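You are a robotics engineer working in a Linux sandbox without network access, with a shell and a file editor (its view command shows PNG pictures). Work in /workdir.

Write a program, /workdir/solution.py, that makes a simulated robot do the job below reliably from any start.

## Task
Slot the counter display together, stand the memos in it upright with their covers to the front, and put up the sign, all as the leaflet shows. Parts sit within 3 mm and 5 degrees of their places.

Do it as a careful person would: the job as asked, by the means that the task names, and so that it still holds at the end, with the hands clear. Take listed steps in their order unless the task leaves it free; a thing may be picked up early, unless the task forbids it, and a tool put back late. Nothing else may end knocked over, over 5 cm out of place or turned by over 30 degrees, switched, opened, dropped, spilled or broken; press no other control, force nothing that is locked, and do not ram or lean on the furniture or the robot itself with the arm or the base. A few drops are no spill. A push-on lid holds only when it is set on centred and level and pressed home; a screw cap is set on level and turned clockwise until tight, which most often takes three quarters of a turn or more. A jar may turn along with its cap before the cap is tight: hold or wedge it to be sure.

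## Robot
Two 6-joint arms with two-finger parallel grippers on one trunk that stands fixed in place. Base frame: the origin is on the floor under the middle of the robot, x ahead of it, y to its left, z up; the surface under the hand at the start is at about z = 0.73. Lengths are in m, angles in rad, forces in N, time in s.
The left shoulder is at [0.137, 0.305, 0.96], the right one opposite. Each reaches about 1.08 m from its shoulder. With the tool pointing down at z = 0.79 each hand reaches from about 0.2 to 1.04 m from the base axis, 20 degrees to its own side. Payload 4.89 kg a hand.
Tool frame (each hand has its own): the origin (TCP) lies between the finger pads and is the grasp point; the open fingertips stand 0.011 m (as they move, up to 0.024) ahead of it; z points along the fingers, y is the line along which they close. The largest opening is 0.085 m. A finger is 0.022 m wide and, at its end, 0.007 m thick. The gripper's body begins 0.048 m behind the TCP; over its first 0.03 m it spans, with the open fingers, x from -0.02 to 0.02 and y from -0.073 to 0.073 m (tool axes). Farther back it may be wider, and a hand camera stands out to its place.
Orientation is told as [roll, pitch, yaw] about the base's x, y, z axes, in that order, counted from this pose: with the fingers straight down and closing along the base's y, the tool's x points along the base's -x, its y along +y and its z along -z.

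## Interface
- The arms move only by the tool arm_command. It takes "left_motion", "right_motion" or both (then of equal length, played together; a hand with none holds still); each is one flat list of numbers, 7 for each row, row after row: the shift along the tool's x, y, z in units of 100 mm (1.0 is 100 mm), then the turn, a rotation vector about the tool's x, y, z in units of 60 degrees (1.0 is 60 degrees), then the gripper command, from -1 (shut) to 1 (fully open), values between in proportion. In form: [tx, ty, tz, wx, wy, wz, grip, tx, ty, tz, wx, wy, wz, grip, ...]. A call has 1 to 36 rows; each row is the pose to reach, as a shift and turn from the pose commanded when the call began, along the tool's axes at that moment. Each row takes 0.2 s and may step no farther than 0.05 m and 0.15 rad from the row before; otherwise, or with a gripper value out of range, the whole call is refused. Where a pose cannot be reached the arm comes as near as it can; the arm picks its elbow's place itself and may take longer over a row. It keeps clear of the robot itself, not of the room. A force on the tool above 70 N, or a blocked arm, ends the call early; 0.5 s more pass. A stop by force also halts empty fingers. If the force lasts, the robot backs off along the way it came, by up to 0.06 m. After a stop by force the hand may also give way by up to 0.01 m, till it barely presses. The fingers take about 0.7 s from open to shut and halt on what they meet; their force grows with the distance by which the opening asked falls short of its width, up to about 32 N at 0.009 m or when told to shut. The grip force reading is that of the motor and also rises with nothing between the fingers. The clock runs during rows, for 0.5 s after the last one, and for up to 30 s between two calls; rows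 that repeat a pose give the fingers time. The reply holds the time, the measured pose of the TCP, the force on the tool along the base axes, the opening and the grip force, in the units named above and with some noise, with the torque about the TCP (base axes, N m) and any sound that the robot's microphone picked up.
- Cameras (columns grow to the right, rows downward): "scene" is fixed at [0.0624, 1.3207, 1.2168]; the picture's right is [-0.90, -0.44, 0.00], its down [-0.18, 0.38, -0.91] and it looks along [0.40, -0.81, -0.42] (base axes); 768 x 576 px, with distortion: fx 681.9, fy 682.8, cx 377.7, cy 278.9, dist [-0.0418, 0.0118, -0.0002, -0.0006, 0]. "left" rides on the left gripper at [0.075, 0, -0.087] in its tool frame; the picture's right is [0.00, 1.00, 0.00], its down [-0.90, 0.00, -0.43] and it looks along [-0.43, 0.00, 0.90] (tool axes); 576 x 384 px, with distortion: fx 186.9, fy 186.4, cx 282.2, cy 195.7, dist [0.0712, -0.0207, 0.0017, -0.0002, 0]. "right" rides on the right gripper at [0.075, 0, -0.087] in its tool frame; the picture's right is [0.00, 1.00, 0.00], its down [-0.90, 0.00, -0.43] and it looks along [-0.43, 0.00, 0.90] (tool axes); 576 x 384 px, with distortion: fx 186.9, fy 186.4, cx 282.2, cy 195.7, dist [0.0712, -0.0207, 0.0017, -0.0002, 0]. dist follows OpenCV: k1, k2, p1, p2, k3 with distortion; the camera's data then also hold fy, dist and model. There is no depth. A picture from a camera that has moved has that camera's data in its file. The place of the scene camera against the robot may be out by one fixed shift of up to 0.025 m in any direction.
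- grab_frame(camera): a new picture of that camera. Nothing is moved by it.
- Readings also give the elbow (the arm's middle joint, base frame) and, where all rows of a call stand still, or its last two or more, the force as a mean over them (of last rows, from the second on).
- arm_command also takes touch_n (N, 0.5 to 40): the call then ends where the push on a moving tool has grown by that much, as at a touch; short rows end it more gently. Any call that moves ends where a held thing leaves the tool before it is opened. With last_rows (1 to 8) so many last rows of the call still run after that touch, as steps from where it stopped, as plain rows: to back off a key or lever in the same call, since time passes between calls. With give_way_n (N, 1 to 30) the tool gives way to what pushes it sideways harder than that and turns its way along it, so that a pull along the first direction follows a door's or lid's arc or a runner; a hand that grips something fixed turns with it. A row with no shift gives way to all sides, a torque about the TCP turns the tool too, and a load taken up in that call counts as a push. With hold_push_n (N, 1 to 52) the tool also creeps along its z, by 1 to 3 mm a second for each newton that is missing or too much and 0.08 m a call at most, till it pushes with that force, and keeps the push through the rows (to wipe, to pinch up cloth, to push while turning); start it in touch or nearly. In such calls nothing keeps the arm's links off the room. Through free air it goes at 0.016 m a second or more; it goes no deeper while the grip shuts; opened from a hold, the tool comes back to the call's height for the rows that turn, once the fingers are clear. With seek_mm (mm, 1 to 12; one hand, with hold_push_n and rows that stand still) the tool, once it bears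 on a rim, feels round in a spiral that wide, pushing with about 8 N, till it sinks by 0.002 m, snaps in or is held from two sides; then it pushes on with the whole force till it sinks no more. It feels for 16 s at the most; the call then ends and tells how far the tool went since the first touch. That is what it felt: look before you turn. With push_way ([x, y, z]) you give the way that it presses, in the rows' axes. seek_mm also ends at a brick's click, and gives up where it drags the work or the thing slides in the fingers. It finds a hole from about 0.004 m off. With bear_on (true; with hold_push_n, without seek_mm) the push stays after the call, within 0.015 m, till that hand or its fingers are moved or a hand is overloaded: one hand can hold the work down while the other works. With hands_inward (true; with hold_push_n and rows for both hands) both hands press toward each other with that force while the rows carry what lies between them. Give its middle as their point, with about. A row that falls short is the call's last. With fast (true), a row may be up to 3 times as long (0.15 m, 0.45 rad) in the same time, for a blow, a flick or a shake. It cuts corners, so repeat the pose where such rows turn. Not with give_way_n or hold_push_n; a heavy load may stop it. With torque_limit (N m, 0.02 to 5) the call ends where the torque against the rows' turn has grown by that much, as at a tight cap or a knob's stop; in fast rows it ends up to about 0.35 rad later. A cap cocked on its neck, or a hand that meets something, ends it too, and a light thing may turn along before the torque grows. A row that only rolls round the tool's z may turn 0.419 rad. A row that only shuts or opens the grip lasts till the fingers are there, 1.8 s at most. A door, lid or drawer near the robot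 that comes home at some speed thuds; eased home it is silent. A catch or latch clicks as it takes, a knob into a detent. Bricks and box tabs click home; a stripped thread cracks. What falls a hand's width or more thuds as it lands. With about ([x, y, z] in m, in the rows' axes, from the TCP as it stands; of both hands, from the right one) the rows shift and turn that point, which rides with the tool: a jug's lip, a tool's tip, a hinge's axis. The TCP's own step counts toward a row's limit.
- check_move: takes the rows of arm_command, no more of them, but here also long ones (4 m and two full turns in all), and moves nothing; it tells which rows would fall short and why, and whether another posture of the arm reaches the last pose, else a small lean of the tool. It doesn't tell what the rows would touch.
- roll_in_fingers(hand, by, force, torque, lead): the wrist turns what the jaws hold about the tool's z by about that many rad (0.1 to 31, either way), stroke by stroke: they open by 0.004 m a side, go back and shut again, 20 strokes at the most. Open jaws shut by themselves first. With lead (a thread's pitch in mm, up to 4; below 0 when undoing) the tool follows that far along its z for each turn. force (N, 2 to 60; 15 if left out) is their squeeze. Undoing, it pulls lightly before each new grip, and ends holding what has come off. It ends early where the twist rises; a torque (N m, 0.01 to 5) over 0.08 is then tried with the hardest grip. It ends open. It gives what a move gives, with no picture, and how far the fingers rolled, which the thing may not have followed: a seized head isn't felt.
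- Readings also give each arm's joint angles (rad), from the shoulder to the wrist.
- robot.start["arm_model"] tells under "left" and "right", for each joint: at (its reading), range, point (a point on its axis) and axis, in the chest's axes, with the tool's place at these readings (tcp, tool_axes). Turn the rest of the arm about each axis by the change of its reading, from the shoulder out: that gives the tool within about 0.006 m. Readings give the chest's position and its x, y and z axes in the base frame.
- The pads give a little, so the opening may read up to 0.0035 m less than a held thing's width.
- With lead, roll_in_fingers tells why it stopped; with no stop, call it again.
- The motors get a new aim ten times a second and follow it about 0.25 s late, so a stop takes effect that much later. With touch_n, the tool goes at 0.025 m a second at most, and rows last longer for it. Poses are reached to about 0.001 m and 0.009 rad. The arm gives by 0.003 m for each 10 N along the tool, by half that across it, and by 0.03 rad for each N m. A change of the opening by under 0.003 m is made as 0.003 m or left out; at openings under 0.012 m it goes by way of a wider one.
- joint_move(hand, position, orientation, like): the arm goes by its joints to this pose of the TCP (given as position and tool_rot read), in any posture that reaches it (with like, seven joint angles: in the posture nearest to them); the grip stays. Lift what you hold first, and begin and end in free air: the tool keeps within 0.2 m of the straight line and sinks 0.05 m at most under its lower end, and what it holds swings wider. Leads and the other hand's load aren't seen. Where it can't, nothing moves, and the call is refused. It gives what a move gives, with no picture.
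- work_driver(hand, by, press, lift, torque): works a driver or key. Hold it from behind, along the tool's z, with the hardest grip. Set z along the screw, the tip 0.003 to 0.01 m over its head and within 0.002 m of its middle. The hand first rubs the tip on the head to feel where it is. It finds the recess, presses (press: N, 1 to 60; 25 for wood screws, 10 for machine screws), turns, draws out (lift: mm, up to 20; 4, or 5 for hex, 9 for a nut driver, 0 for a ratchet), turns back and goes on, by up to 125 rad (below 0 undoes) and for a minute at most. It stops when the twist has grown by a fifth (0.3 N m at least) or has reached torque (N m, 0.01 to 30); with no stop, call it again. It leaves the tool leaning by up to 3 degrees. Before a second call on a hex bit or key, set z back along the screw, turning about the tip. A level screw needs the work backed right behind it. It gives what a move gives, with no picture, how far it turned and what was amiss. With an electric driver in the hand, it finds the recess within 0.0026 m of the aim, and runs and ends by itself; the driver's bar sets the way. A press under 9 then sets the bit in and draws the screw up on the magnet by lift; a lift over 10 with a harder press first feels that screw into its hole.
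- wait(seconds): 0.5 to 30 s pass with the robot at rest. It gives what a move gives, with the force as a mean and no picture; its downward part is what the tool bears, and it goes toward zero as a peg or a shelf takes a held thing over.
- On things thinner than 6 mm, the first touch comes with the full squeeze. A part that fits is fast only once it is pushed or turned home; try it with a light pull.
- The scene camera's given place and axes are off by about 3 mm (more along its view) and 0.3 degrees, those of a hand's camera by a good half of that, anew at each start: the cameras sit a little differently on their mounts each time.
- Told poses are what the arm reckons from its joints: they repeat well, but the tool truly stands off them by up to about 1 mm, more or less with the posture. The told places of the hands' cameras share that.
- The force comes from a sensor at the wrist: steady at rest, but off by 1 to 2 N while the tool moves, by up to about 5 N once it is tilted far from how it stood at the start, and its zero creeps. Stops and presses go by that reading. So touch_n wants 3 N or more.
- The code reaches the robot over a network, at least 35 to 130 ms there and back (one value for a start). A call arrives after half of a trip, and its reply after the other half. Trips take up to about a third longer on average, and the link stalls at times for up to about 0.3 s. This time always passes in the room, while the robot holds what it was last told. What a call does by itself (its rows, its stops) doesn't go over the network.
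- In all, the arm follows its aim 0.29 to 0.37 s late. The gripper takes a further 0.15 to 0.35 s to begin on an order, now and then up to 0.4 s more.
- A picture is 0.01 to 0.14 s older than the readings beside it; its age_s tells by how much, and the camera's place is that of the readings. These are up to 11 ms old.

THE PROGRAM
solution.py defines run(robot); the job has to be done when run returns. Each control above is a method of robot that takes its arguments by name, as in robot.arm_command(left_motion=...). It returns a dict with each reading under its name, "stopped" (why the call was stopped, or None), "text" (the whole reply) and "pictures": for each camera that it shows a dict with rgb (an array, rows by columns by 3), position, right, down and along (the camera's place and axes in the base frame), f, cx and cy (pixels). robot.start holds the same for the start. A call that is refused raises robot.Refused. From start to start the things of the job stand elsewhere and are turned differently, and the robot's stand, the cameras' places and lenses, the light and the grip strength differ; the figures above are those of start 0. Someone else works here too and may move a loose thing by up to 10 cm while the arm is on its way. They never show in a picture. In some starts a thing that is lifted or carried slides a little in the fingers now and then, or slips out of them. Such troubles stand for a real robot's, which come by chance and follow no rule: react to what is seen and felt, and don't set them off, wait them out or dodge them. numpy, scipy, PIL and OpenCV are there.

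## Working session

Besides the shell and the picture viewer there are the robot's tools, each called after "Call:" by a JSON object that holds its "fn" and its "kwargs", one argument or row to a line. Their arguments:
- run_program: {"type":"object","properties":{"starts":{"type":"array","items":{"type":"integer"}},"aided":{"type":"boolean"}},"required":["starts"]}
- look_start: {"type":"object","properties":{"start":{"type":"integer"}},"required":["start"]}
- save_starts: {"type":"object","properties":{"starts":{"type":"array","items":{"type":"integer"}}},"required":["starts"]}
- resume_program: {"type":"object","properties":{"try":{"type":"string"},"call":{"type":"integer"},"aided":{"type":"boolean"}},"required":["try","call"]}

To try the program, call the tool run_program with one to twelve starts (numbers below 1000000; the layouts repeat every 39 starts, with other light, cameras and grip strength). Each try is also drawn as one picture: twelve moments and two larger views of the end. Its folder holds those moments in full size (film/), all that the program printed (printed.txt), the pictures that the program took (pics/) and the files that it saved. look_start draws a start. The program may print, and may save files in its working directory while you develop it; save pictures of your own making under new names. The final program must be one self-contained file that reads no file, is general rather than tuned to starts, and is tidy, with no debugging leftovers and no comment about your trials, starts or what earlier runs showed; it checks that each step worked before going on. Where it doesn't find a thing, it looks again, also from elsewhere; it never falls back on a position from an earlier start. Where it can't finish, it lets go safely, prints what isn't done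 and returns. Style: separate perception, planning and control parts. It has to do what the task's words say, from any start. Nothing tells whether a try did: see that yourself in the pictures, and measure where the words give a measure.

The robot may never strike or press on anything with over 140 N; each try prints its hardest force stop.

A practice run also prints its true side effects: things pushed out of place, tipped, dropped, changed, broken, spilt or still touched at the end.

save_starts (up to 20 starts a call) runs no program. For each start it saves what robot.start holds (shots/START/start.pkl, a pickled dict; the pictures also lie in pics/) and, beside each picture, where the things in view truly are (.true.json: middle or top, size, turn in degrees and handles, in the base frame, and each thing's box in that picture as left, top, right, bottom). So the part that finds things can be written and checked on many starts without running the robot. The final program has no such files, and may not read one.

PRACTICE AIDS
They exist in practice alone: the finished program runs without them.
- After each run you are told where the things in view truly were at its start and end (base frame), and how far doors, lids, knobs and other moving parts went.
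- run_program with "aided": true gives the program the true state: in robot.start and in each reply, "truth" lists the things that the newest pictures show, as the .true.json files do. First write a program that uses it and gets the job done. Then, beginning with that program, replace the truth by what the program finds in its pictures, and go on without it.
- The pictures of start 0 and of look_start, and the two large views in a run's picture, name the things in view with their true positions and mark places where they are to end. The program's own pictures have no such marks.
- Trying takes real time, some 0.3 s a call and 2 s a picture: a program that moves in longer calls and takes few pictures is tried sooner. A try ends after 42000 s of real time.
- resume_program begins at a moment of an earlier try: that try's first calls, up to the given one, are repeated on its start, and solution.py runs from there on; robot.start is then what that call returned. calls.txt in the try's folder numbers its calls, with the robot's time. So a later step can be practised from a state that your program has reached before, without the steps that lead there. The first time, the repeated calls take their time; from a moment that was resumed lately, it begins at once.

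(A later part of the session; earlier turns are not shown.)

```bash
cd /workdir && sed -n 1300,1720p solution.py
```

```text
        """How far over these tool poses the part must be let go for the fingers to have room; else infinite.

        With spare, some room is kept for the errors of a grasp that is still to be made.
        """
        how, (margin, over) = HANDLING[self.shape], (0.0012, 0) if spare else (0.0003, 2)
        fingers = gripper_boxes(how.release * MM)
        clear, early = np.ones(len(tools), bool), np.full(len(tools), np.inf)
        for height in np.r_[np.linspace(self.entry + 0.012, 0.02, 4), np.arange(16, -1, -2) * MM]:
            clear[clear] = fingers.gaps_at(shifted(tools[clear], height * UP), obstacles, 2 * margin) > margin
            early[clear] = height
        return np.where(early <= (how.early + over) * MM, early, np.inf)

    @cached_property
    def grasps(self):
        """Those grasps, with their costs, that leave the hand room at the seat."""
        costs, holds = grasps(self.shape)
        costs = costs + self.release_heights(self.seat @ holds, self.display, True) / 0.006
        return costs[costs < np.inf], holds[costs < np.inf]


def leaflet_steps():
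    """The leaflet's steps in their order."""
    rows = [(f"upright {k + 1}", UPRIGHT, None, (x, 0, 4), 90, 68) for k, x in enumerate(SLOTS_X)]
    rows += [(f"rail {k}" if k else "name rail", RAIL if k else NAME_RAIL, None, (0, y, z), 0, 36)
             for k, (y, z) in enumerate(RAILS_YZ)]
    rows += [(f"{colour} memo of row {k + 1}", MEMO, colour, (x, y, z), 0, min(70, 112 - z))
             for k, (y, z) in enumerate(POCKETS_YZ) for x, colour in zip(POCKETS_X, COLUMNS)]
    rows += [("sign", SIGN, None, SIGN_XYZ, 0, 26)]
    steps, display = [], BASE.boxes
    for name, shape, colour, place, yaw, entry in rows:
        steps.append(Step(name, shape, colour, standing(*np.array(place) * MM, yaw * DEG), entry * MM, display))
        display = Boxes.join([display, shape.boxes.at(steps[-1].seat)])
    return steps


class Paths:
    """Reach, clearance and routes for the arms."""

    RESTS = {"left": (0.34, 0.58, 1.16), "right": (0.36, -0.56, 1.16)}
    TABLE = Boxes.drawn((0, 1600, -1200, 1400, 600, 1000 * TABLE_Z))
    ROOM = Boxes.join([TABLE, Boxes.drawn((-300, 170, -500, 500, 0, 900))])
    MAST = np.array([-0.05, 0.0])

    def __init__(self, scene, hands):
        self.scene, self.hands = scene, hands

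    def other(self, hand):
        return self.hands[hand is self.hands[0]]

    def rest(self, hand):
        return pointing(self.RESTS[hand.side])

    def obstacles(self, hand, without=(), beside=None):
        """What a hand must avoid while the other one is at a given pose, or else at rest."""
        other = self.other(hand)
        beside = self.rest(other) if beside is None else beside
        return Boxes.join([self.scene.obstacles(without), other.boxes(0.008, 0.008, beside)])

    def strain(self, hand, poses):
        """How awkward a way through poses (the first axis) is for an arm; infinite if it is out of reach."""
        q, limits = hand.arm.joints(poses), hand.arm.limits
        spare, elbow = np.minimum(q - limits[:, 0], limits[:, 1] - q).min((0, -1)), q[..., 2].min(0)
        lean, room = abs(hand.arm.lean(q)).max(0), hand.arm.room(q, self.MAST).min(0)
        possible = (spare > 0.06) & (elbow > 0.14) & (lean < 1.2) & (room > 0.112) & (np.ptp(q[..., 5], axis=0) < 1)
        stretch = 6 * ramp(elbow, 0.7, -0.3) + 8 * ramp(elbow, 0.28, 0.14)
        return np.where(possible, stretch + 3 * ramp(spare, 0.3, 0.06) + ramp(lean, 0.8, 1.2), np.inf)

    def is_clear(self, hand, poses, tool, obstacles, margin):
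        """Whether, at these poses, tool and arm keep off the obstacles and the robot, and off each other."""
        q = hand.arm.joints(poses)
        links, into_tool = hand.arm.links(q), inv(poses).reshape(-1, 1, 4, 4)
        own_arm = Boxes(into_tool @ links.frames.reshape(-1, 6, 4, 4)[:, :4], links.halves.reshape(-1, 6, 3)[:, :4])
        return (tool.at(poses).gap(Boxes.join([obstacles, self.ROOM]), 2 * margin) > margin
                and links.gap(Boxes.join([obstacles, self.TABLE.grown(0.01)]), 0.02) > 0.008
                and hand.arm.room(q, self.MAST).min() > 0.106
                and own_arm.gap(tool, 0.02) > min(0.003 + 2 * margin, 0.012))

    def highest(self, hand, T, height):
        """The pose raised by as much of the height as the arm can reach."""
        while height > 0 and self.strain(hand, raised(T, height)) > 8:
            height -= 0.004
        return shifted(T, max(height, 0) * UP)

    def ladder(self, hand, T, tool, obstacles):
        """Postures that rise from a pose through free room, drawing in where the arm is too short or roofed over."""
        rungs = [T]
        while rungs[-1][2, 3] < 1.25 and len(rungs) < 60:
            inward = unit((hand.arm.foot - rungs[-1][:3, 3]) * (1, 1, 0))
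            steps = (shifted(rungs[-1], 0.012 * UP + pull * MM * inward) for pull in sorted(range(-12, 40, 3), key=abs))
            rung = next((T for T in steps if self.strain(hand, T[None]) < 11), None)
            if rung is None or not self.is_clear(hand, rung, tool, obstacles, 0.0003):
                rung = shifted(rungs[-1], 0.012 * inward)
                if self.strain(hand, rung[None]) > 11 or not self.is_clear(hand, rung, tool, obstacles, 0.015):
                    break
            rungs.append(rung)
        return list(hand.arm.joints(np.array(rungs)))

    def climb(self, hand):
        """Joint postures that lead a hand, with its load, up as far as it has room."""
        return self.ladder(hand, hand.aim, hand.tool(), self.obstacles(hand, [hand.load], self.other(hand).pose))

    def route(self, hand, goal):
        """Joint postures that lead a hand, with its load, to a pose through free room; or None."""
        tool, obstacles = hand.tool(), self.obstacles(hand, [hand.load], self.other(hand).pose)
        up, down = self.climb(hand), self.ladder(hand, goal, tool, obstacles)
        overhead = Boxes.join([obstacles, self.ROOM.at(pose((0, 0, self.scene.skyline() - TABLE_Z - 0.015)))])
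        middle = hand.arm.tool((up[0] + down[0]) / 2)[:3, 3] - hand.arm.foot
        inside = hand.arm.foot + 0.5 * unit(middle * (1, 1, 0)) + (1.2 - hand.arm.foot[2]) * UP
        detour = hand.arm.joints(pointing(inside))

        def is_free(postures, boxes, margin):
            ways = [np.linspace(a, b, int(abs(b - a) @ (1.0, 0.9, 0.5, 0.3, 0.3, 0.15) / 0.015) + 2)
                    for a, b in zip(postures, postures[1:])]
            poses = hand.arm.tool(np.concatenate(ways))
            return (tool.at(poses).gap(Boxes.join([boxes, self.ROOM]), 2 * margin) > margin
                    and self.is_clear(hand, poses, tool, obstacles, 0.001))

        for boxes, margin in ((overhead, 0.03), (obstacles, 0.03), (obstacles, 0.012), (obstacles, 0.004)):
            free = [[k for k, q in enumerate(rungs) if is_free([q, q], boxes, margin)] for rungs in (up, down)]
            pairs = sorted(itertools.product(*(sorted(set(ks[::4] + ks[-1:])) for ks in free)), key=sum)
            for by_detour, (i, j) in itertools.product((False, True), pairs):
                between = [np.r_[detour[:5], q[5]] for q in (up[i], down[j])] if by_detour else []
                if is_free([up[i], *between, down[j]], boxes, margin):
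                    return up[1:i + 1] + between + down[j::-1]
        return None

    def viewpoints(self, hand, points, distances, worth, obstacles):
        """Costs and tool poses, best first, from which a hand's camera frames the points.

        Worth tells, from 0 to 1, how good a place for the camera is.
        """
        middle = (points.min(0) + points.max(0)) / 2
        cameras = np.concatenate([pose(middle) @ OUTLOOKS @ pose((0, 0, -distance)) for distance in distances])
        tools, eyes = cameras @ pose(-CAMERA_PLACE), cameras[:, 0, :3, 3]
        x, y, z = np.moveaxis((points - eyes[:, None])[:, None] @ cameras[..., :3, :3], -1, 0)
        framed = ((abs(y) < 1.1 * z) & (-0.55 * z < x) & (x < 0.33 * z)).mean(-1)
        roll = abs(hand.arm.joints(tools) - hand.joints)[..., 5]
        costs = self.strain(hand, tools[None]) + 10 * (1 - framed) + 0.2 * roll
        known = self.scene.footprint([*self.RESTS.values(), *(each.arm.foot for each in self.hands)])
        for k, wrist in enumerate((cameras[:, 0] @ (0, 0, -0.15, 1))[:, :2].tolist()):
            usable = (costs[k] < 14).any() and cv2.pointPolygonTest(known, wrist, True) > -0.06
            costs[k] += -4 * np.log(worth(eyes[k]) + 0.01) if usable else np.inf
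        costs, tools = np.nan_to_num(costs, nan=np.inf).ravel(), tools.reshape(-1, 4, 4)
        for k in np.argsort(costs)[:min(400, (costs < 22).sum())]:
            if self.is_clear(hand, tools[k], hand.tool(), obstacles, 0.03):
                yield costs[k], tools[k]

    def overview(self, points, toward, distance):
        """A hand and a tool pose whose camera sees the points from about the given direction; or None."""
        middle, options = (points.min(0) + points.max(0)) / 2, []

        def worth(eye):
            return (0.5 + unit(eye - middle) @ unit(toward) / 2) ** 6

        for hand in [hand for hand in self.hands if hand.load] or self.hands:
            found = self.viewpoints(hand, points, (distance,), worth, self.obstacles(hand, [hand.load]))
            options += [(cost + (hand.duty is RESTING), hand, T) for cost, T in itertools.islice(found, 1)]
        return min(options, key=lambda option: option[0])[1:] if options else None

    def watch_route(self, worker, part, poses, tools):
        """A route for the other hand to a good view of a part's face, while part and worker go through poses."""
        helper, things = self.other(worker), self.scene.obstacles([part])
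        outline = part.shape.edges[::len(part.shape.edges) // 30, 0]
        stages = [(carry(T, outline), Boxes.join([things, worker.boxes(0.001, 0.005, tool)]))
                  for T, tool in zip(poses, tools)]

        def worth(eye):
            sight = eye - stages[-1][0].mean(0)
            seen = np.mean([~hiding.hide(eye, points + 0.003 * unit(sight)) for points, hiding in stages])
            return seen * abs(unit(sight) @ poses[0][:3, 1]) * 0.2 / norm(sight)

        found = self.viewpoints(helper, np.concatenate([points for points, _ in stages]), (0.2, 0.26, 0.34), worth,
                                Boxes.join([self.scene.obstacles(), worker.boxes(0.025, 0.03, tools)]))
        routes = (self.route(helper, T) for _, T in itertools.islice(found, 6))
        return next((route for route in routes if route), None)


class Planner(Paths):
    """Chooses where the base stands, and which hand holds which part in what way."""

    HANDOVER = 9.0
    HOPELESS = 40.0
    LIFT = 0.036

    def seat_strain(self, hand, step, base_poses, holds):
        return self.strain(hand, raised(base_poses @ step.seat @ holds, 0, step.entry + 0.008))

    def can_take(self, pick, graze=0.0):
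        """Whether the hand has room to come over a part, from above or along its fingers if that lies loose."""
        goal = squared(pick.part) @ pick.grasp
        way_in = raised(goal, 0, 0.5 * self.LIFT, self.LIFT)
        if is_loose(pick.part):
            way_in = np.concatenate([way_in, backed(goal, 0.02, 0.05)])
        obstacles = self.obstacles(pick.hand, [pick.part]).grown(-graze)
        return self.is_clear(pick.hand, way_in, pick.fingers(), obstacles, 0.0015)

    def setting(self, pick, step, spare=False, seats=()):
        """How a part that is held like this goes to the step's seat, or to one of those given; None if it cannot."""
        if not pick.from_top:
            return None
        base, margin, options = self.scene.stands[BASE].pose, 0.0012 if spare else 0.0003, []
        for seat in seats or [step.seat @ standing(0, 0, 0, turn) for turn in HANDLING[step.shape].turns]:
            home, obstacles = base @ seat @ pick.grasp, self.obstacles(pick.hand, [pick.part])
            early = step.release_heights(home[None], obstacles, spare)[0]
            way = raised(home, min(early, step.entry), step.entry + 0.008)
            cost = self.strain(pick.hand, way) + early / 0.006
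            if cost < np.inf and self.is_clear(pick.hand, way, gripper_boxes(0.008), obstacles, margin):
                options.append((cost, Setting(seat, early)))
        return min(options, key=lambda option: option[0])[1] if options else None

    def fetch(self, step, parts, tight=False):
        """The best way to take one of these parts so that it gets to the step's seat; or None.

        A part that lies loose comes first. Grasps like those already tried for this step count as worse.
        In a tight spot the fingers may take a shallow hold, and graze what is next to the part.
        """
        base, options = self.scene.stands[BASE].pose, []
        for part, hand in itertools.product(parts, self.hands):
            loose = is_loose(part)
            tried = [pick.grasp for pick in step.picks if pick.hand is hand]
            habit = 1.5 * (hand.duty is not WORKING) - (self.HOPELESS if loose else abs(part.seat[1, 3]) / 0.05)
            costs, holds = grasps(step.shape, shallow=True) if loose or tight else step.grasps
            costs = costs + self.seat_strain(hand, step, base, holds)
            ways = [(costs, standing(0, 0, 0, turn) @ holds, 0) for turn in HANDLING[step.shape].turns]
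            costs, holds = loose_grasps(step.shape) if loose else grasps(step.shape, tight)
            ways += [(costs + handovers * self.HANDOVER, holds, handovers) for handovers in range(1, 2 + loose)]
            for costs, holds, handovers in ways:
                costs = costs + habit + self.strain(hand, raised(squared(part) @ holds, 0, self.LIFT))
                costs += 1.5 * sum(norm(holds - grasp, axis=(1, 2)) < 0.3 for grasp in tried)
                options += [(costs[k], Pick(hand, part, holds[k]), handovers) for k in np.nonzero(costs < np.inf)[0]]
        meetings = Counter()
        for _, pick, handovers in sorted(options, key=lambda option: option[0]):
            kind = pick.hand, is_loose(pick.part), handovers
            if meetings[kind] < 12 and self.can_take(pick, 0.003 * tight):
                meetings[kind] += handovers > 0
                if self.meeting(pick, step, handovers > 1) if handovers else self.setting(pick, step, spare=True):
                    return pick
        return None

    def pressing(self, part, x, depth):
        """A hand and a tool pose with the shut fingertips across a part's top, near a spot along it, to go so deep."""
        tips, options = gripper_boxes(0), []
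        ways = list(itertools.product(HANDLING[part.shape].spots, range(-48, 49, 8), (-30, 0, 30, 150, 180, 210)))
        tools = np.array([part.pose @ pointing((spot * MM, 0, top * MM), yaw * DEG, tilt * DEG)
                          @ pose((-11 * MM * np.sign(tilt), 0, -finger_tip(0) * MM))
                          for (spot, top, _), tilt, yaw in ways])
        costs = np.array([abs(spot - x / MM) / 20 + abs(tilt) / 12 + 2 * (yaw % 180 == 0)
                          for (spot, _, _), tilt, yaw in ways])
        for hand in self.hands:
            effort = costs + self.strain(hand, raised(tools, -depth, 0.02)) + 3 * (hand.duty is not WORKING)
            effort += 0.3 * abs(hand.arm.joints(tools) - hand.joints)[:, 5]
            options += [(effort[k], hand, tools[k]) for k in np.nonzero(effort < np.inf)[0]]
        for _, hand, tool in sorted(options, key=lambda option: option[0]):
            beside = self.other(hand).pose if hand.duty is WORKING else None
            if self.is_clear(hand, raised(tool, -depth, 0, 0.02), tips, self.obstacles(hand, [part], beside), 0.0015):
                return hand, tool
        return None

    def dragging(self, part):
        """For a part that lies hemmed in: a hand, a pose with its shut tips on the part, and a shift that frees it."""
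        shape, things, table = part.shape, self.scene.obstacles([part]), self.scene.footprint()
        solid, middle = Boxes.join([things, self.ROOM]), carry(part.pose, shape.middle)
        holds = [hold for hold in loose_grasps(shape)[1] if (part.pose @ hold)[2, 2] < -0.9 and abs(hold[1, 1]) < 0.7]
        if not holds:
            return None
        fingers, probe = Pick(None, part, holds[0]).fingers(), Boxes([pose(middle)], [1e-4 * np.ones(3)])
        size, tips = GIRTHS[shape].size, gripper_boxes(0)
        face = middle + unit(part.pose[:3, 1] / part.pose[2, 1]) * size[1] * MM / 2 + finger_tip(0) * MM * UP
        for distance, angle in itertools.product((0.02, 0.035, 0.05, 0.07, 0.1), np.arange(0, 360, 30) * DEG):
            shift = distance * standing(0, 0, 0, angle + heading(part.pose))[:3, 0]
            way = np.array([pose(share * shift) for share in (0, 0.25, 0.5, 0.75, 1)])
            if (part.boxes.gaps_at(way, things).min() < min(part.boxes.gap(things), 0) - 0.001
                    or probe.at(way[-1]).gap(solid) > probe.gap(solid) + 0.002
                    or cv2.pointPolygonTest(table, (middle + shift)[:2].tolist(), True) < 0
                    or fingers.gaps_at(way[-1] @ part.pose @ holds, things.grown(0.0015), 0.01).max() < 0.002):
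                continue
            for aside, yaw, hand in itertools.product((0, -0.02, 0.02, -0.04, 0.04), range(0, 360, 30), self.hands):
                tool = pointing(face + aside * part.pose[:3, np.argmax(size)], heading(part.pose) + yaw * DEG)
                tools = np.concatenate([way @ tool, raised(way[[0, -1]] @ tool, self.LIFT)[0]])
                if (self.strain(hand, tools) < 8
                        and self.is_clear(hand, tools, tips, self.obstacles(hand, [part]), 0.002)):
                    return hand, tool, shift
        return None

    def meeting(self, pick, step, relay=True):
        """Where a hand holds out its part, and how the other one takes it for the step's seat; or None.

        With relay, a part that is not held from its top may be taken so that the first hand can then take it back.
        """
        (costs, holds), shape = step.grasps, step.shape
        costs = costs + self.seat_strain(self.other(pick.hand), step, self.scene.stands[BASE].pose, holds)
        turns = [standing(0, 0, 0, turn) for turn in HANDLING[shape].turns]
        for_seat = np.tile(costs, len(turns)), np.concatenate([turn @ holds for turn in turns])
        found = self.exchange(pick, *for_seat, lambda taking: self.setting(taking, step, spare=True))
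        if found or pick.from_top or not relay:
            return found
        costs, holds = loose_grasps(shape)
        costs = np.where(abs(holds[:, 1, 1]) > 0.7, costs + holds[:, 2, 3] / 0.02, np.inf)
        return self.exchange(pick, costs, holds, lambda taking: self.meeting(taking, step, False))

    def exchange(self, pick, costs, holds, will_do):
        """Where a hand holds out its part, and the cheapest of the other hand's grasps that will do; or None."""
        giver, taker, shape = pick.hand, self.other(pick.hand), pick.part.shape
        fingers = gripper_boxes(HANDLING[shape].approach * MM)
        gaps = fingers.gaps_at(backed(holds, 0, 0.025, 0.05), pick.fingers().at(backed(pick.grasp, 0, 0.025, 0.05)))
        costs = np.where(gaps.reshape(3, -1).min(0) > 0.024, costs, np.inf)
        places = itertools.product((0.55, 0.65, 0.75), np.arange(-0.2, 0.31, 0.1), (1.0, 1.06))
        middle = pose(-shape.boxes.corners().mean(0))
        poses = np.array([pose(place, turn) @ middle for place in places for turn in HELD_OUT])
        effort = self.strain(giver, backed(poses @ pick.grasp, 0, 0.05)) + 2 * (1 - poses[:, 2, 2])
        things, laden = self.scene.obstacles([pick.part]), Boxes.join([pick.fingers(), shape.boxes.at(inv(pick.grasp))])
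        for k in np.argsort(costs)[:min(8, (costs < np.inf).sum())]:
            taking = Pick(taker, pick.part, holds[k])
            if not will_do(taking):
                continue
            total = effort + self.strain(taker, backed(poses @ holds[k], 0, 0.05))
            total += norm(poses[:, :2, 3] - self.scene.stands[BASE].pose[:2, 3], axis=1) / 0.2
            for T in poses[np.argsort(total)[:min(60, (total < np.inf).sum())]]:
                giving = backed(T @ pick.grasp, 0, 0.05)
                beside = Boxes.join([things, giver.arm.links(giver.arm.joints(giving)).grown(0.03)])
                if (self.is_clear(giver, giving, laden, things, 0.04)
                        and self.is_clear(taker, backed(T @ holds[k], 0, 0.05), fingers, beside, 0.01)):
                    return giving[0], taking
        return None

    def bare_spot(self, hand):
        """A tool pose that holds the hand's load a little over a bare spot of the table; or None."""
        tool, table, obstacles = hand.tool(), self.scene.footprint(), self.obstacles(hand, [hand.load])
        spots = [(x, y) for x in np.arange(0.2, 1, 0.03) for y in np.arange(-0.6, 0.9, 0.03)
                 if cv2.pointPolygonTest(table, (x, y), True) > 0.03]
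        spots.sort(key=lambda at: norm(at - hand.pose[:2, 3]))
        for spot, yaw in itertools.product(spots, range(0, 360, 45)):
            T = resting(tool, pointing((*spot, 0), yaw * DEG), TABLE_Z + 0.012)
            if self.strain(hand, raised(T, 0, 0.05)) < 8 and self.is_clear(hand, T, tool, obstacles, 0.01):
                return T
        return None

    def effort(self, steps, base_poses):
        """How hard the steps would be with the base at each of these poses."""
        parts, squares = self.scene.unused(), 0
        for step in steps:
            part = next((p for p in parts if (p.shape, p.colour) == (step.shape, step.colour)), None)
            parts = [p for p in parts if p is not part]
            least = np.full(len(base_poses), self.HOPELESS if part else 0.0)
            for hand in self.hands if part else ():
                costs, holds = step.grasps
                takes = [self.strain(hand, raised(part.pose @ standing(0, 0, 0, turn) @ holds, 0, self.LIFT))
                         for turn in HANDLING[step.shape].turns]
                costs = costs + np.minimum(np.min(takes, 0), self.HANDOVER)
                some = np.argsort(costs)[np.unique(np.geomspace(1, len(costs), 150).astype(int)) - 1]
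                seating = self.seat_strain(hand, step, base_poses[:, None], holds[some])
                least = np.minimum(least, (costs[some] + seating).min(1))
            squares = squares + least ** 2
        return np.sqrt(squares)

    def base_picks(self):
        """Grasps of the base, unlike each other and the easiest first, for which a hand has room."""
        base, (costs, holds), options, picks = self.scene.stands[BASE], grasps(BASE), [], []
        for hand in self.hands:
            effort = costs + self.strain(hand, raised(base.pose @ holds, 0, self.LIFT))
            options += [(effort[k], Pick(hand, base, holds[k])) for k in np.nonzero(effort < 12)[0]]
        for _, pick in sorted(options, key=lambda option: option[0]):
            apart = [norm((other.grasp - pick.grasp) * (1, 1, 1, 10)) for other in picks if other.hand is pick.hand]
            if min(apart, default=1) > 0.35 and self.can_take(pick):
                picks.append(pick)
        return picks

    def base_ways(self, moves):
        """For each move (x, y, yaw) of the base, four poses on the way to where it is to go."""
        start = self.scene.stands[BASE].pose
        poses = [start @ standing(x, y, 0, yaw) for share in (0.25, 0.5, 0.75, 1) for x, y, yaw in share * moves]
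        return np.reshape(poses, (4, -1, 4, 4))

    def base_tools(self, pick, ways):
        """The tool's poses along ways of the base, and over their ends."""
        return np.concatenate([ways, raised(ways[-1], self.LIFT)]) @ pick.grasp

    def open_moves(self, moves, picks):
        """Those moves that keep the base on the table and clear of other things, each with the first grasp for it."""
        base, table, ways = self.scene.stands[BASE], self.scene.footprint(), self.base_ways(moves)
        group = self.scene.group(base)
        bulk, others = Boxes.join(b.boxes for b in group).at(inv(base.pose)), self.scene.obstacles(group)
        room, left, found = bulk.at(base.pose).gap(others) - 0.001, np.arange(len(moves)), []
        for poses, margin in zip(ways[::-1], (0.016, 0.008, 0.008, 0.008)):
            left = left[bulk.gaps_at(poses[left], others, 0.02) > min(margin, room)]
        corners = [BASE.boxes.at(T).corners()[:8, :2].tolist() for T in ways[-1, left]]
        left = left[[all(cv2.pointPolygonTest(table, p, True) > -0.002 for p in ps) for ps in corners]][:200]
        for pick in picks:
            tools = self.base_tools(pick, ways[:, left])
            gaps = pick.fingers().gaps_at(tools, others, 0.01).reshape(len(tools), -1).min(0)
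            made = (gaps > 0.003) & (self.strain(pick.hand, tools) < 10)
            found += [(move, pick) for move in moves[left[made]]]
            left = left[~made]
        return found

    def base_move(self, steps):
        """A grasp of the base and a pose near by where the steps are easier to reach; None if it stands well."""
        base, random = self.scene.stands[BASE], np.random.default_rng(0)
        as_it_is = self.effort(steps, base.pose[None])[0]
        if as_it_is < 9:
            return None
        picks, scale, best = self.base_picks(), np.array([0.06, 0.06, 25 * DEG]), [(as_it_is, np.zeros(3), None)]
        for shrink in (1, 1, 0.5, 0.25, 0.12):
            seeds = random.choice([move for _, move, _ in best[:6]], 1500)
            found = self.open_moves(seeds + shrink * scale * random.normal(size=seeds.shape), picks)
            efforts = self.effort(steps, self.base_ways(np.array([move for move, _ in found]))[-1])
            for effort, (move, pick) in zip(efforts, found):
                size = max(norm(move[:2]) / 0.045, abs(move[2]) / (25 * DEG))
                best.append((effort + 2.5 + size + 8 * (size > 1) + abs(pick.grasp[0, 3]) / 0.03, move, pick))
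            best.sort(key=lambda entry: entry[0])
        for _, move, pick in itertools.takewhile(lambda entry: entry[2], best):
            way, obstacles = self.base_ways(move[None])[:, 0], self.obstacles(pick.hand, self.scene.group(base))
            if self.is_clear(pick.hand, self.base_tools(pick, way), pick.fingers(), obstacles, 0.003):
                return pick, way[-1]
        return None


# ======================================================================================
# Control
# ======================================================================================
```

```bash
cd /workdir && sed -n 1720,2130p solution.py
```

```text
ROW_SHIFT, ROW_TURN, MOST_ROWS = 0.04, 0.13, 36
THINNEST = 0.0008
RESTING, WORKING, WATCHING = "resting", "working", "watching"


class Trouble(Exception):
    """A move or a check did not go as planned."""


class Hand:
    """One arm: where it is told to be, where it reads itself to be, and what it holds."""

    def __init__(self, side, start):
        self.side = side
        self.arm = Arm(start["arm_model"][side], np.array(start["chest position"]))
        self.mount = Mount(spread(1.8, 1.8, 2.5, 0.18, 0.18, 0.18))
        self.frame = Body(None, np.eye(4))
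        self.load, self.duty = None, RESTING
        self.read(start)
        self.aim, self.asked = self.pose, self.opening

    @property
    def pose(self):
        return self.frame.local

    @property
    def joints(self):
        return self.arm.joints(self.pose)

    def read(self, reply):
        turn = Rotation.from_euler("xyz", reply[self.side + "_tool_rot"]).as_matrix() @ FINGERS_DOWN
        self.frame.local = pose(reply[self.side + "_position"], turn)
        self.opening = float(np.clip(reply[self.side + "_grip_width"], 0, WIDEST))

    def tool(self, loaded=True):
        """The gripper, with what it holds, in the tool frame."""
        load = [self.load.shape.boxes.at(self.load.local)] if loaded and self.load else []
        return Boxes.join([gripper_boxes(max(self.opening, self.asked)), *load])

    def pick(self):
        """How the hand holds its load."""
        return Pick(self, self.load, inv(self.load.local))

    def boxes(self, round_gripper, round_arm, at=None):
        """The gripper and the arm with these margins, where they are or at one or several tool poses."""
        at = self.pose if at is None else at
        return Boxes.join([gripper_boxes(self.opening).grown(round_gripper).at(at),
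                           self.arm.links(self.arm.joints(at)).grown(round_arm)])


class Rig:
    """The robot's controls: rows of poses, the grip and the cameras."""

    def __init__(self, robot):
        self.robot = robot
        self.hands = [Hand(side, robot.start) for side in ("left", "right")]
        self.scene_mount = Mount(spread(15, 15, 15, 0.4, 0.4, 0.4))
        self.calibrated = False
        self.dither = np.random.default_rng(0)

    def other(self, hand):
        return self.hands[hand is self.hands[0]]

    def view(self, hand, picture, firm=False):
        """A picture from a hand's camera, or with no hand from the scene camera."""
        mount = hand.mount if hand else self.scene_mount
        if self.calibrated:
            turn = 0.1 if hand else 0.03
            play = spread(0.5, 0.3, 0.3, 0.04, 0.04, 0.04) if firm else spread(1.3, 1.3, 1.3, turn, turn, turn)
            mount = Mount(play, mount.local, firm)
        boxes = [gripper_boxes(h.opening, with_camera=False).at(h.pose).grown(0.0007) if h is hand
                 else h.boxes(0.0015, 0.006) for h in self.hands]
        return View(picture, mount, Boxes.join(boxes))

    def look(self, hand=None, firm=False):
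        camera = hand.side if hand else "scene"
        return self.view(hand, self.robot.grab_frame(camera=camera)["pictures"][camera], firm)

    def follow(self, hand, poses, opening=None, **options):
        """Lead the tool through the poses, one row each. Returns why it was stopped, if it was."""
        hand.asked = hand.asked if opening is None else opening
        grip = float(np.clip(2 * hand.asked / WIDEST - 1, -1, 1))
        for first in range(0, len(poses), MOST_ROWS):
            batch = poses[first:first + MOST_ROWS]
            steps = [twist(inv(hand.aim) @ T) for T in batch]
            rows = [float(v) for s in steps for v in (*s[:3] / 0.1, *s[3:] / (60 * DEG), grip)]
            try:
                reply = self.robot.arm_command(**{hand.side + "_motion": rows}, **options)
            except self.robot.Refused as refusal:
                raise Trouble(f"a move was refused ({refusal})") from None
            for each in self.hands:
                each.read(reply)
            miss = twist(inv(hand.pose) @ batch[-1])
            astray = reply["stopped"] or norm(miss[:3]) > 0.004 or norm(miss[3:]) > 0.03
            hand.aim = hand.pose if astray else batch[-1]
            for each in self.hands:
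                if each.load and each.opening < THINNEST:
                    raise Trouble(f"the {each.load.shape.name} has left the fingers")
            if reply["stopped"]:
                return reply["stopped"]
            if astray and any("out of reach" in name for name in reply):
                raise Trouble("the arm has fallen short of its aim")
        return None

    def go(self, hand, goal, step=ROW_SHIFT, **options):
        """Move the tool straight to a pose."""
        return self.follow(hand, line(hand.aim, goal, step, ROW_TURN), **options)

    def swing(self, hand, postures):
        """Move the arm through joint postures. If it is stopped, it goes back a little along the way it came."""
        poses = []
        for a, b in zip([hand.arm.joints(hand.aim)] + postures, postures):
            fine = hand.arm.tool(np.linspace(a, b, 41))
            steps = np.array([twist(D) for D in inv(fine[:-1]) @ fine[1:]])
            rows = 40 * max(norm(steps[:, :3], axis=1).max() / ROW_SHIFT, norm(steps[:, 3:], axis=1).max() / ROW_TURN)
            poses += list(hand.arm.tool(np.linspace(a, b, int(rows) + 2)[1:]))
        stopped = self.follow(hand, poses)
        if stopped:
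            reached = np.argmin([norm(twist(inv(hand.pose) @ T) / ([ROW_SHIFT] * 3 + [ROW_TURN] * 3)) for T in poses])
            for T in poses[:reached][:-5:-1]:
                self.go(hand, T)
        return stopped

    def grip(self, hand, opening):
        """Open or shut the fingers where the hand is."""
        self.follow(hand, [hand.aim] * 4, opening)

    def settle(self, hand, goal, misfit, tries=8):
        """Bring the tool so near a pose that the misfit of its reading is under 1.

        The arm comes to rest on a coarse grid of poses, so the aim is varied a little from try to try.
        """
        self.go(hand, goal, 0.02)
        bias, most = np.zeros(6), spread(2, 2, 2, 0.7, 0.7, 0.7)
        for k in range(tries):
            if misfit(hand.pose) < 1 + 0.15 * k:
                break
            bias = np.clip(bias + 0.5 * twist(inv(hand.pose) @ goal), -most, most)
            self.go(hand, goal @ untwist(bias + self.dither.uniform(-1, 1, 6) * spread(0.7, 0.3, 0, 0.15, 0.1, 0.1)))

    def lower(self, hand, depth, touch):
        """Let the tool slowly straight down until it meets something. Returns whether it did."""
        return bool(self.go(hand, shifted(hand.aim, -depth * UP), 0.0015, touch_n=touch))

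    def rub(self, hand, across, force):
        """Push straight down while the tool goes a little to and fro, then lift it. Returns how low it got."""
        poses = [shifted(hand.aim, k * MM * across) for k in (0, 0, 0, 1, 2, 3, 3, 1, -1, -2, -3, -3, -1, 0, 0, 0)]
        self.follow(hand, poses, hold_push_n=force, push_way=(-UP @ hand.aim[:3, :3]).tolist())
        lowest = hand.aim = hand.pose
        self.go(hand, shifted(lowest, 0.02 * UP), 0.01)
        hand.aim = hand.pose
        return lowest[2, 3]


class Lookout:
    """Moves the arms about the room, and keeps the scene up to date with their cameras."""

    # Two rounds of looks from high over the table, each look as (hand, x, y, yaw, tilt).
    SCANS = ((("right", 0.42, -0.28, 0, 5), ("right", 0.62, -0.14, 0, 15), ("right", 0.42, 0.06, 0, 5),
              ("left", 0.36, 0.58, 0, 5), ("left", 0.54, 0.60, 0, 0), ("left", 0.64, 0.20, 0, 20),
              ("left", 0.45, 0.28, 0, 0)),
             (("left", 0.56, 0.42, 0, 10), ("left", 0.42, 0.72, 0, 0), ("left", 0.70, 0.26, 0, 10),
              ("left", 0.32, 0.40, 0, 15), ("right", 0.56, 0.04, 0, 10), ("right", 0.70, 0.0, -45, 15),
              ("right", 0.62, -0.32, 0, 0)))
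    HIGH = 1.16

    def __init__(self, robot):
        self.rig, self.scene = Rig(robot), Scene()
        self.planner = Planner(self.scene, self.rig.hands)

    def take_route(self, hand, route, duty):
        if route is None:
            raise Trouble("there is no free way for the arm")
        hand.duty = WORKING
        if self.rig.swing(hand, route):
            raise Trouble("the arm was stopped on its way")
        hand.duty = duty

    def move(self, hand, goal):
        """Take a hand to a pose. The other one stays where it is, unless it is empty and bars the way."""
        route, other = self.planner.route(hand, goal), self.rig.other(hand)
        if route is None and not other.load:
            self.park(other)
            route = self.planner.route(hand, goal)
        self.take_route(hand, route, WORKING)

    def send_to_rest(self, hand):
        """Take a hand to its rest if the way is free. Returns whether it is there."""
        route = hand.duty is not RESTING and self.planner.route(hand, self.planner.rest(hand))
        if route:
            self.take_route(hand, route, RESTING)
        return hand.duty is RESTING

    def park(self, hand):
        """Take a hand to its rest. Where the arms bar each other's way, the other one goes first, or they rise."""
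        for rising in (None, *sorted(self.rig.hands, key=lambda each: -each.pose[2, 3])):
            if rising:
                self.take_route(rising, self.planner.climb(rising), WORKING)
            if self.send_to_rest(hand) or (self.send_to_rest(self.rig.other(hand)) and self.send_to_rest(hand)):
                return
        raise Trouble("there is no free way for the arm")

    def travel(self, hand, goal):
        """Take a hand to a pose, with the other one out of the way unless it holds something."""
        if not self.rig.other(hand).load:
            self.park(self.rig.other(hand))
        self.move(hand, goal)

    def post_watcher(self, worker, part, poses, tools):
        """Have the other hand's camera watch a part from the side, if it can."""
        helper = self.rig.other(worker)
        if helper.duty is not WATCHING:
            helper.asked = WIDEST
            route = self.planner.watch_route(worker, part, poses, tools)
            if route:
                self.take_route(helper, route, WATCHING)

    def pictures(self, worker):
        """Views of the work from the hand that does it, from the one that watches and from the scene camera."""
        watchers = [hand for hand in self.rig.hands if hand.duty is WATCHING]
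        return [self.rig.look(worker, firm=True)] + [self.rig.look(camera) for camera in watchers + [None]]

    def look_from(self, points, toward, distance=0.3):
        found = self.planner.overview(points, toward, distance)
        if found is None:
            return []
        self.travel(*found)
        return [self.rig.look(found[0])]

    def look_round(self, root):
        """Close views of a stand from its front and from its back."""
        points = Boxes.join(b.boxes for b in self.scene.group(root)).corners()
        return [view for toward in ((0.15, -0.6, 1), (-0.15, 0.6, 1))
                for view in self.look_from(points, root.pose[:3, :3] @ toward)]

    def look_about(self, spot, turn=0.0):
        """Views of the table round a spot, from above and from four sides."""
        points = Boxes.drawn((-130, 130, -130, 130, 0, 60)).at(standing(*spot[:2], TABLE_Z)).corners()
        sides = [(0.6 * np.cos(angle), 0.6 * np.sin(angle), 1) for angle in turn + np.arange(4) * np.pi / 2]
        return [view for toward in [UP] + sides for view in self.look_from(points, toward, 0.32)]

    def get_up(self):
        """Calibrate the hands' cameras, and raise the arms from where they start."""
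        rig = self.rig
        for hand in rig.hands:
            align_hand_camera(View(rig.robot.start["pictures"][hand.side], hand.mount, Boxes()), hand.pose)
            rig.go(hand, shifted(hand.aim, (self.HIGH - hand.aim[2, 3]) * UP))
        for hand in rig.hands[::-1]:
            rig.swing(hand, [hand.arm.joints(self.planner.rest(hand))])

    def scan(self, attempt):
        """Find the stands from high above, from other spots at each attempt. Returns the views."""
        hands, views = {hand.side: hand for hand in self.rig.hands}, []
        aside = 0.03 * min(attempt, 1) * np.array([np.cos(2.4 * attempt), np.sin(2.4 * attempt), 0])
        self.scene.forget()
        for scan in self.SCANS:
            for side, x, y, yaw, tilt in scan:
                self.travel(hands[side], pointing(aside + (x, y, self.HIGH), yaw * DEG, tilt * DEG))
                views.append(self.rig.look(hands[side]))
            if self.scene.discover(views, max(0.52, 0.6 - 0.03 * attempt)):
                return views
        raise Trouble("not found: " + ", ".join(s.name for s in Scene.STANDS if s not in self.scene.stands))

    def survey(self, attempt):
        """Find everything, take a close look at the parts, and calibrate the scene camera."""
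        scene, far, close, fixed = self.scene, self.scan(attempt), [], []
        scene.fit_all(far)
        for shape in (SHORT_RACK, LONG_RACK, UPRIGHT_RACK, BASE, RAIL_RACK):
            root = scene.stands[shape]
            views = self.look_round(root)
            if not scene.track(views, root, spread(15, 6, 0, 0, 0, 2)):
                self.relocate(root)
                far, views = [], self.look_round(root)
            close += views
            fixed.append(self.rig.look())
        scene.read_memos(close)
        scene.read_name_rail(close)
        scene.fit_all(far + close)
        for hand in self.rig.hands:
            self.park(hand)
        scene.align_camera(fixed + [self.rig.look()])
        self.rig.calibrated = True

    def relocate(self, root):
        """Find a stand that may have been moved, looking from one place after another. Returns whether it has."""
        before = root.boxes.corners()
        views = [self.rig.look()] if self.rig.calibrated else []
        for k, toward in enumerate(((-0.3, 0.4, 1), (-0.3, -0.4, 1), (0.1, 0, 1), (-0.8, 0, 1))):
            views += self.look_from(root.boxes.corners(), toward, 0.42)
            if k and self.scene.find_again(views, root):
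                self.scene.track(views, root)
                self.scene.vacated.append(before)
                return norm(root.boxes.corners() - before, axis=1).max() > 0.006
        raise Trouble(f"the {root.shape.name} is not to be found")

    def confirm(self, views, root):
        """Bring a stand up to date. If the views do not show it, find it and have the step planned anew."""
        if not self.scene.track(views, root):
            if self.relocate(root):
                raise Trouble(f"the {root.shape.name} has been moved")
            self.scene.good_share[root.shape] *= 0.8
            raise Trouble(f"the {root.shape.name} was hard to see")

    def watch(self, views):
        """If the views do not show all stands where they were, find them and have the step planned anew."""
        for root, share in self.scene.out_of_place(views):
            least, self.scene.least_share[root.shape] = self.scene.least_share[root.shape], 0.8 * share
            if self.relocate(root):
                self.scene.least_share[root.shape] = least
                raise Trouble(f"the {root.shape.name} has been moved")
            raise Trouble(f"the {root.shape.name} was hard to see")


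class Job(Lookout):
    """Works through the leaflet's steps: look, plan, move, check."""

    TRIES = 10
    PULL = 7
    PRESSES = (14, 14, 18, 22, 26, 30, 34, 34)
    HELD_PLAY = spread(1, 0.15, 1, 0.2, 0.7, 0.2)
    LOOSE_PLAY = spread(1.5, 1.5, 1.5, 1.5, 1.5, 1.5)
    RACK_SLACK = (0.7, 0.35)

    def __init__(self, robot):
        super().__init__(robot)
        self.steps = leaflet_steps()
        self.lost = {}
        self.site = None

    def holder(self):
        return next((hand for hand in self.rig.hands if hand.load), None)

    def close_on(self, pick, goal):
        """Bring the open fingers from near by over a part, and shut them on it."""
        rig, hand, part = self.rig, pick.hand, pick.part
        if rig.go(hand, goal, 0.01, touch_n=5):
            raise Trouble("the fingers met something")
        rig.settle(hand, goal, lambda tool: norm(twist(inv(goal) @ tool) / spread(3, 0.6, 3, 0.6, 1, 0.6)))
        rig.grip(hand, 0)
        if hand.opening < THINNEST:
            raise Trouble("the fingers shut on nothing")
        if hand.opening > pick.width + 0.003:
            raise Trouble("the fingers shut on more than the part")
        held = untwist(twist(inv(hand.pose) @ part.pose @ pick.grasp) * IN_PLANE) @ inv(pick.grasp)
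        part.put(hand.frame, held, self.LOOSE_PLAY if pick.by_edges else self.HELD_PLAY)
        hand.load = part

    def approach(self, pick):
        """Bring a hand over the part that it is to take, and look. Returns the last view."""
        hand, part = pick.hand, pick.part
        root = part.lineage()[-1]
        hand.asked = pick.opening
        self.travel(hand, self.planner.highest(hand, squared(part) @ pick.grasp, 0.09))
        views = self.pictures(hand)
        self.confirm(views[:1], root)
        self.watch(views)
        if self.rig.go(hand, shifted(squared(part) @ pick.grasp, Planner.LIFT * UP), 0.02, touch_n=5):
            raise Trouble("the hand met something")
        view = self.rig.look(hand, firm=True)
        self.confirm([view], root)
        return view

    def take(self, pick, step, attempt):
        """Take a part out of its rack, or out of the display where it sits badly."""
        rig, scene, hand, part = self.rig, self.scene, pick.hand, pick.part
        before = self.approach(pick)
        stand, seat, play = part.parent, part.seat, part.play
        part.origin = part.origin or (stand, seat, play)
        others = [b for b in scene.group(stand) if b is not part]
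        shown = scene.fitter.match([before], others)
        goal, lean = squared(part) @ pick.grasp, twist(inv(seat) @ part.local)[4]
        self.close_on(pick, goal)
        if part.shape is SIGN:
            # Leaning outward, the post wedges in its hole and lifts the light rack.
            rig.go(hand, part.pose @ pose((0, 0, 0.01), (0, (-1.5 - attempt % 2) * DEG - lean, 0))
                   @ pose((0, 0, -0.01)) @ inv(part.local))
        lifted = shifted(hand.aim, (step.entry + 0.006 if stand.shape is BASE else Planner.LIFT) * UP)
        held_back = rig.go(hand, lifted, 0.008, touch_n=self.PULL)
        after = rig.look(hand, firm=True)
        scene.track([after], stand, spread(4, 4, 0, 0, 0, 1.5))
        still = scene.fitter.match([after], others)
        if held_back or still.share < 0.4 * shown.share:
            rig.go(hand, goal, 0.005, touch_n=self.PULL + 3)
            self.let_go(hand, stand, seat, play)
            raise Trouble(f"the part holds fast in the {stand.shape.name}")

    def pick_up(self, pick):
        """Take up a part that lies or leans loose."""
        rig, hand, part = self.rig, pick.hand, pick.part
        planned, hand.asked = part.pose @ pick.grasp, pick.opening
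        self.travel(hand, backed(planned, 0.05)[0])
        views = self.pictures(hand)
        self.watch(views)
        share = self.scene.locate(views, part, spread(4, 0, 4, 0, 3, 0), pose(part.shape.middle))
        goal = part.pose @ pick.grasp
        if share < 0.36 or norm((goal - planned)[:3, 3]) > 0.005:
            self.lose(part)
            raise Trouble("the part does not lie where it was seen")
        goal[2, 3] = planned[2, 3]
        rig.go(hand, backed(goal, 0.03)[0])
        self.close_on(pick, goal)
        if rig.go(hand, shifted(hand.aim, Planner.LIFT * UP), 0.008, touch_n=self.PULL):
            raise Trouble("the part is caught")

    def drag(self, part):
        """Draw a part that lies hemmed in to where the fingers can get round it, if there is such a place."""
        rig, found = self.rig, self.planner.dragging(part)
        if found:
            hand, tool, shift = found
            hand.asked = 0
```

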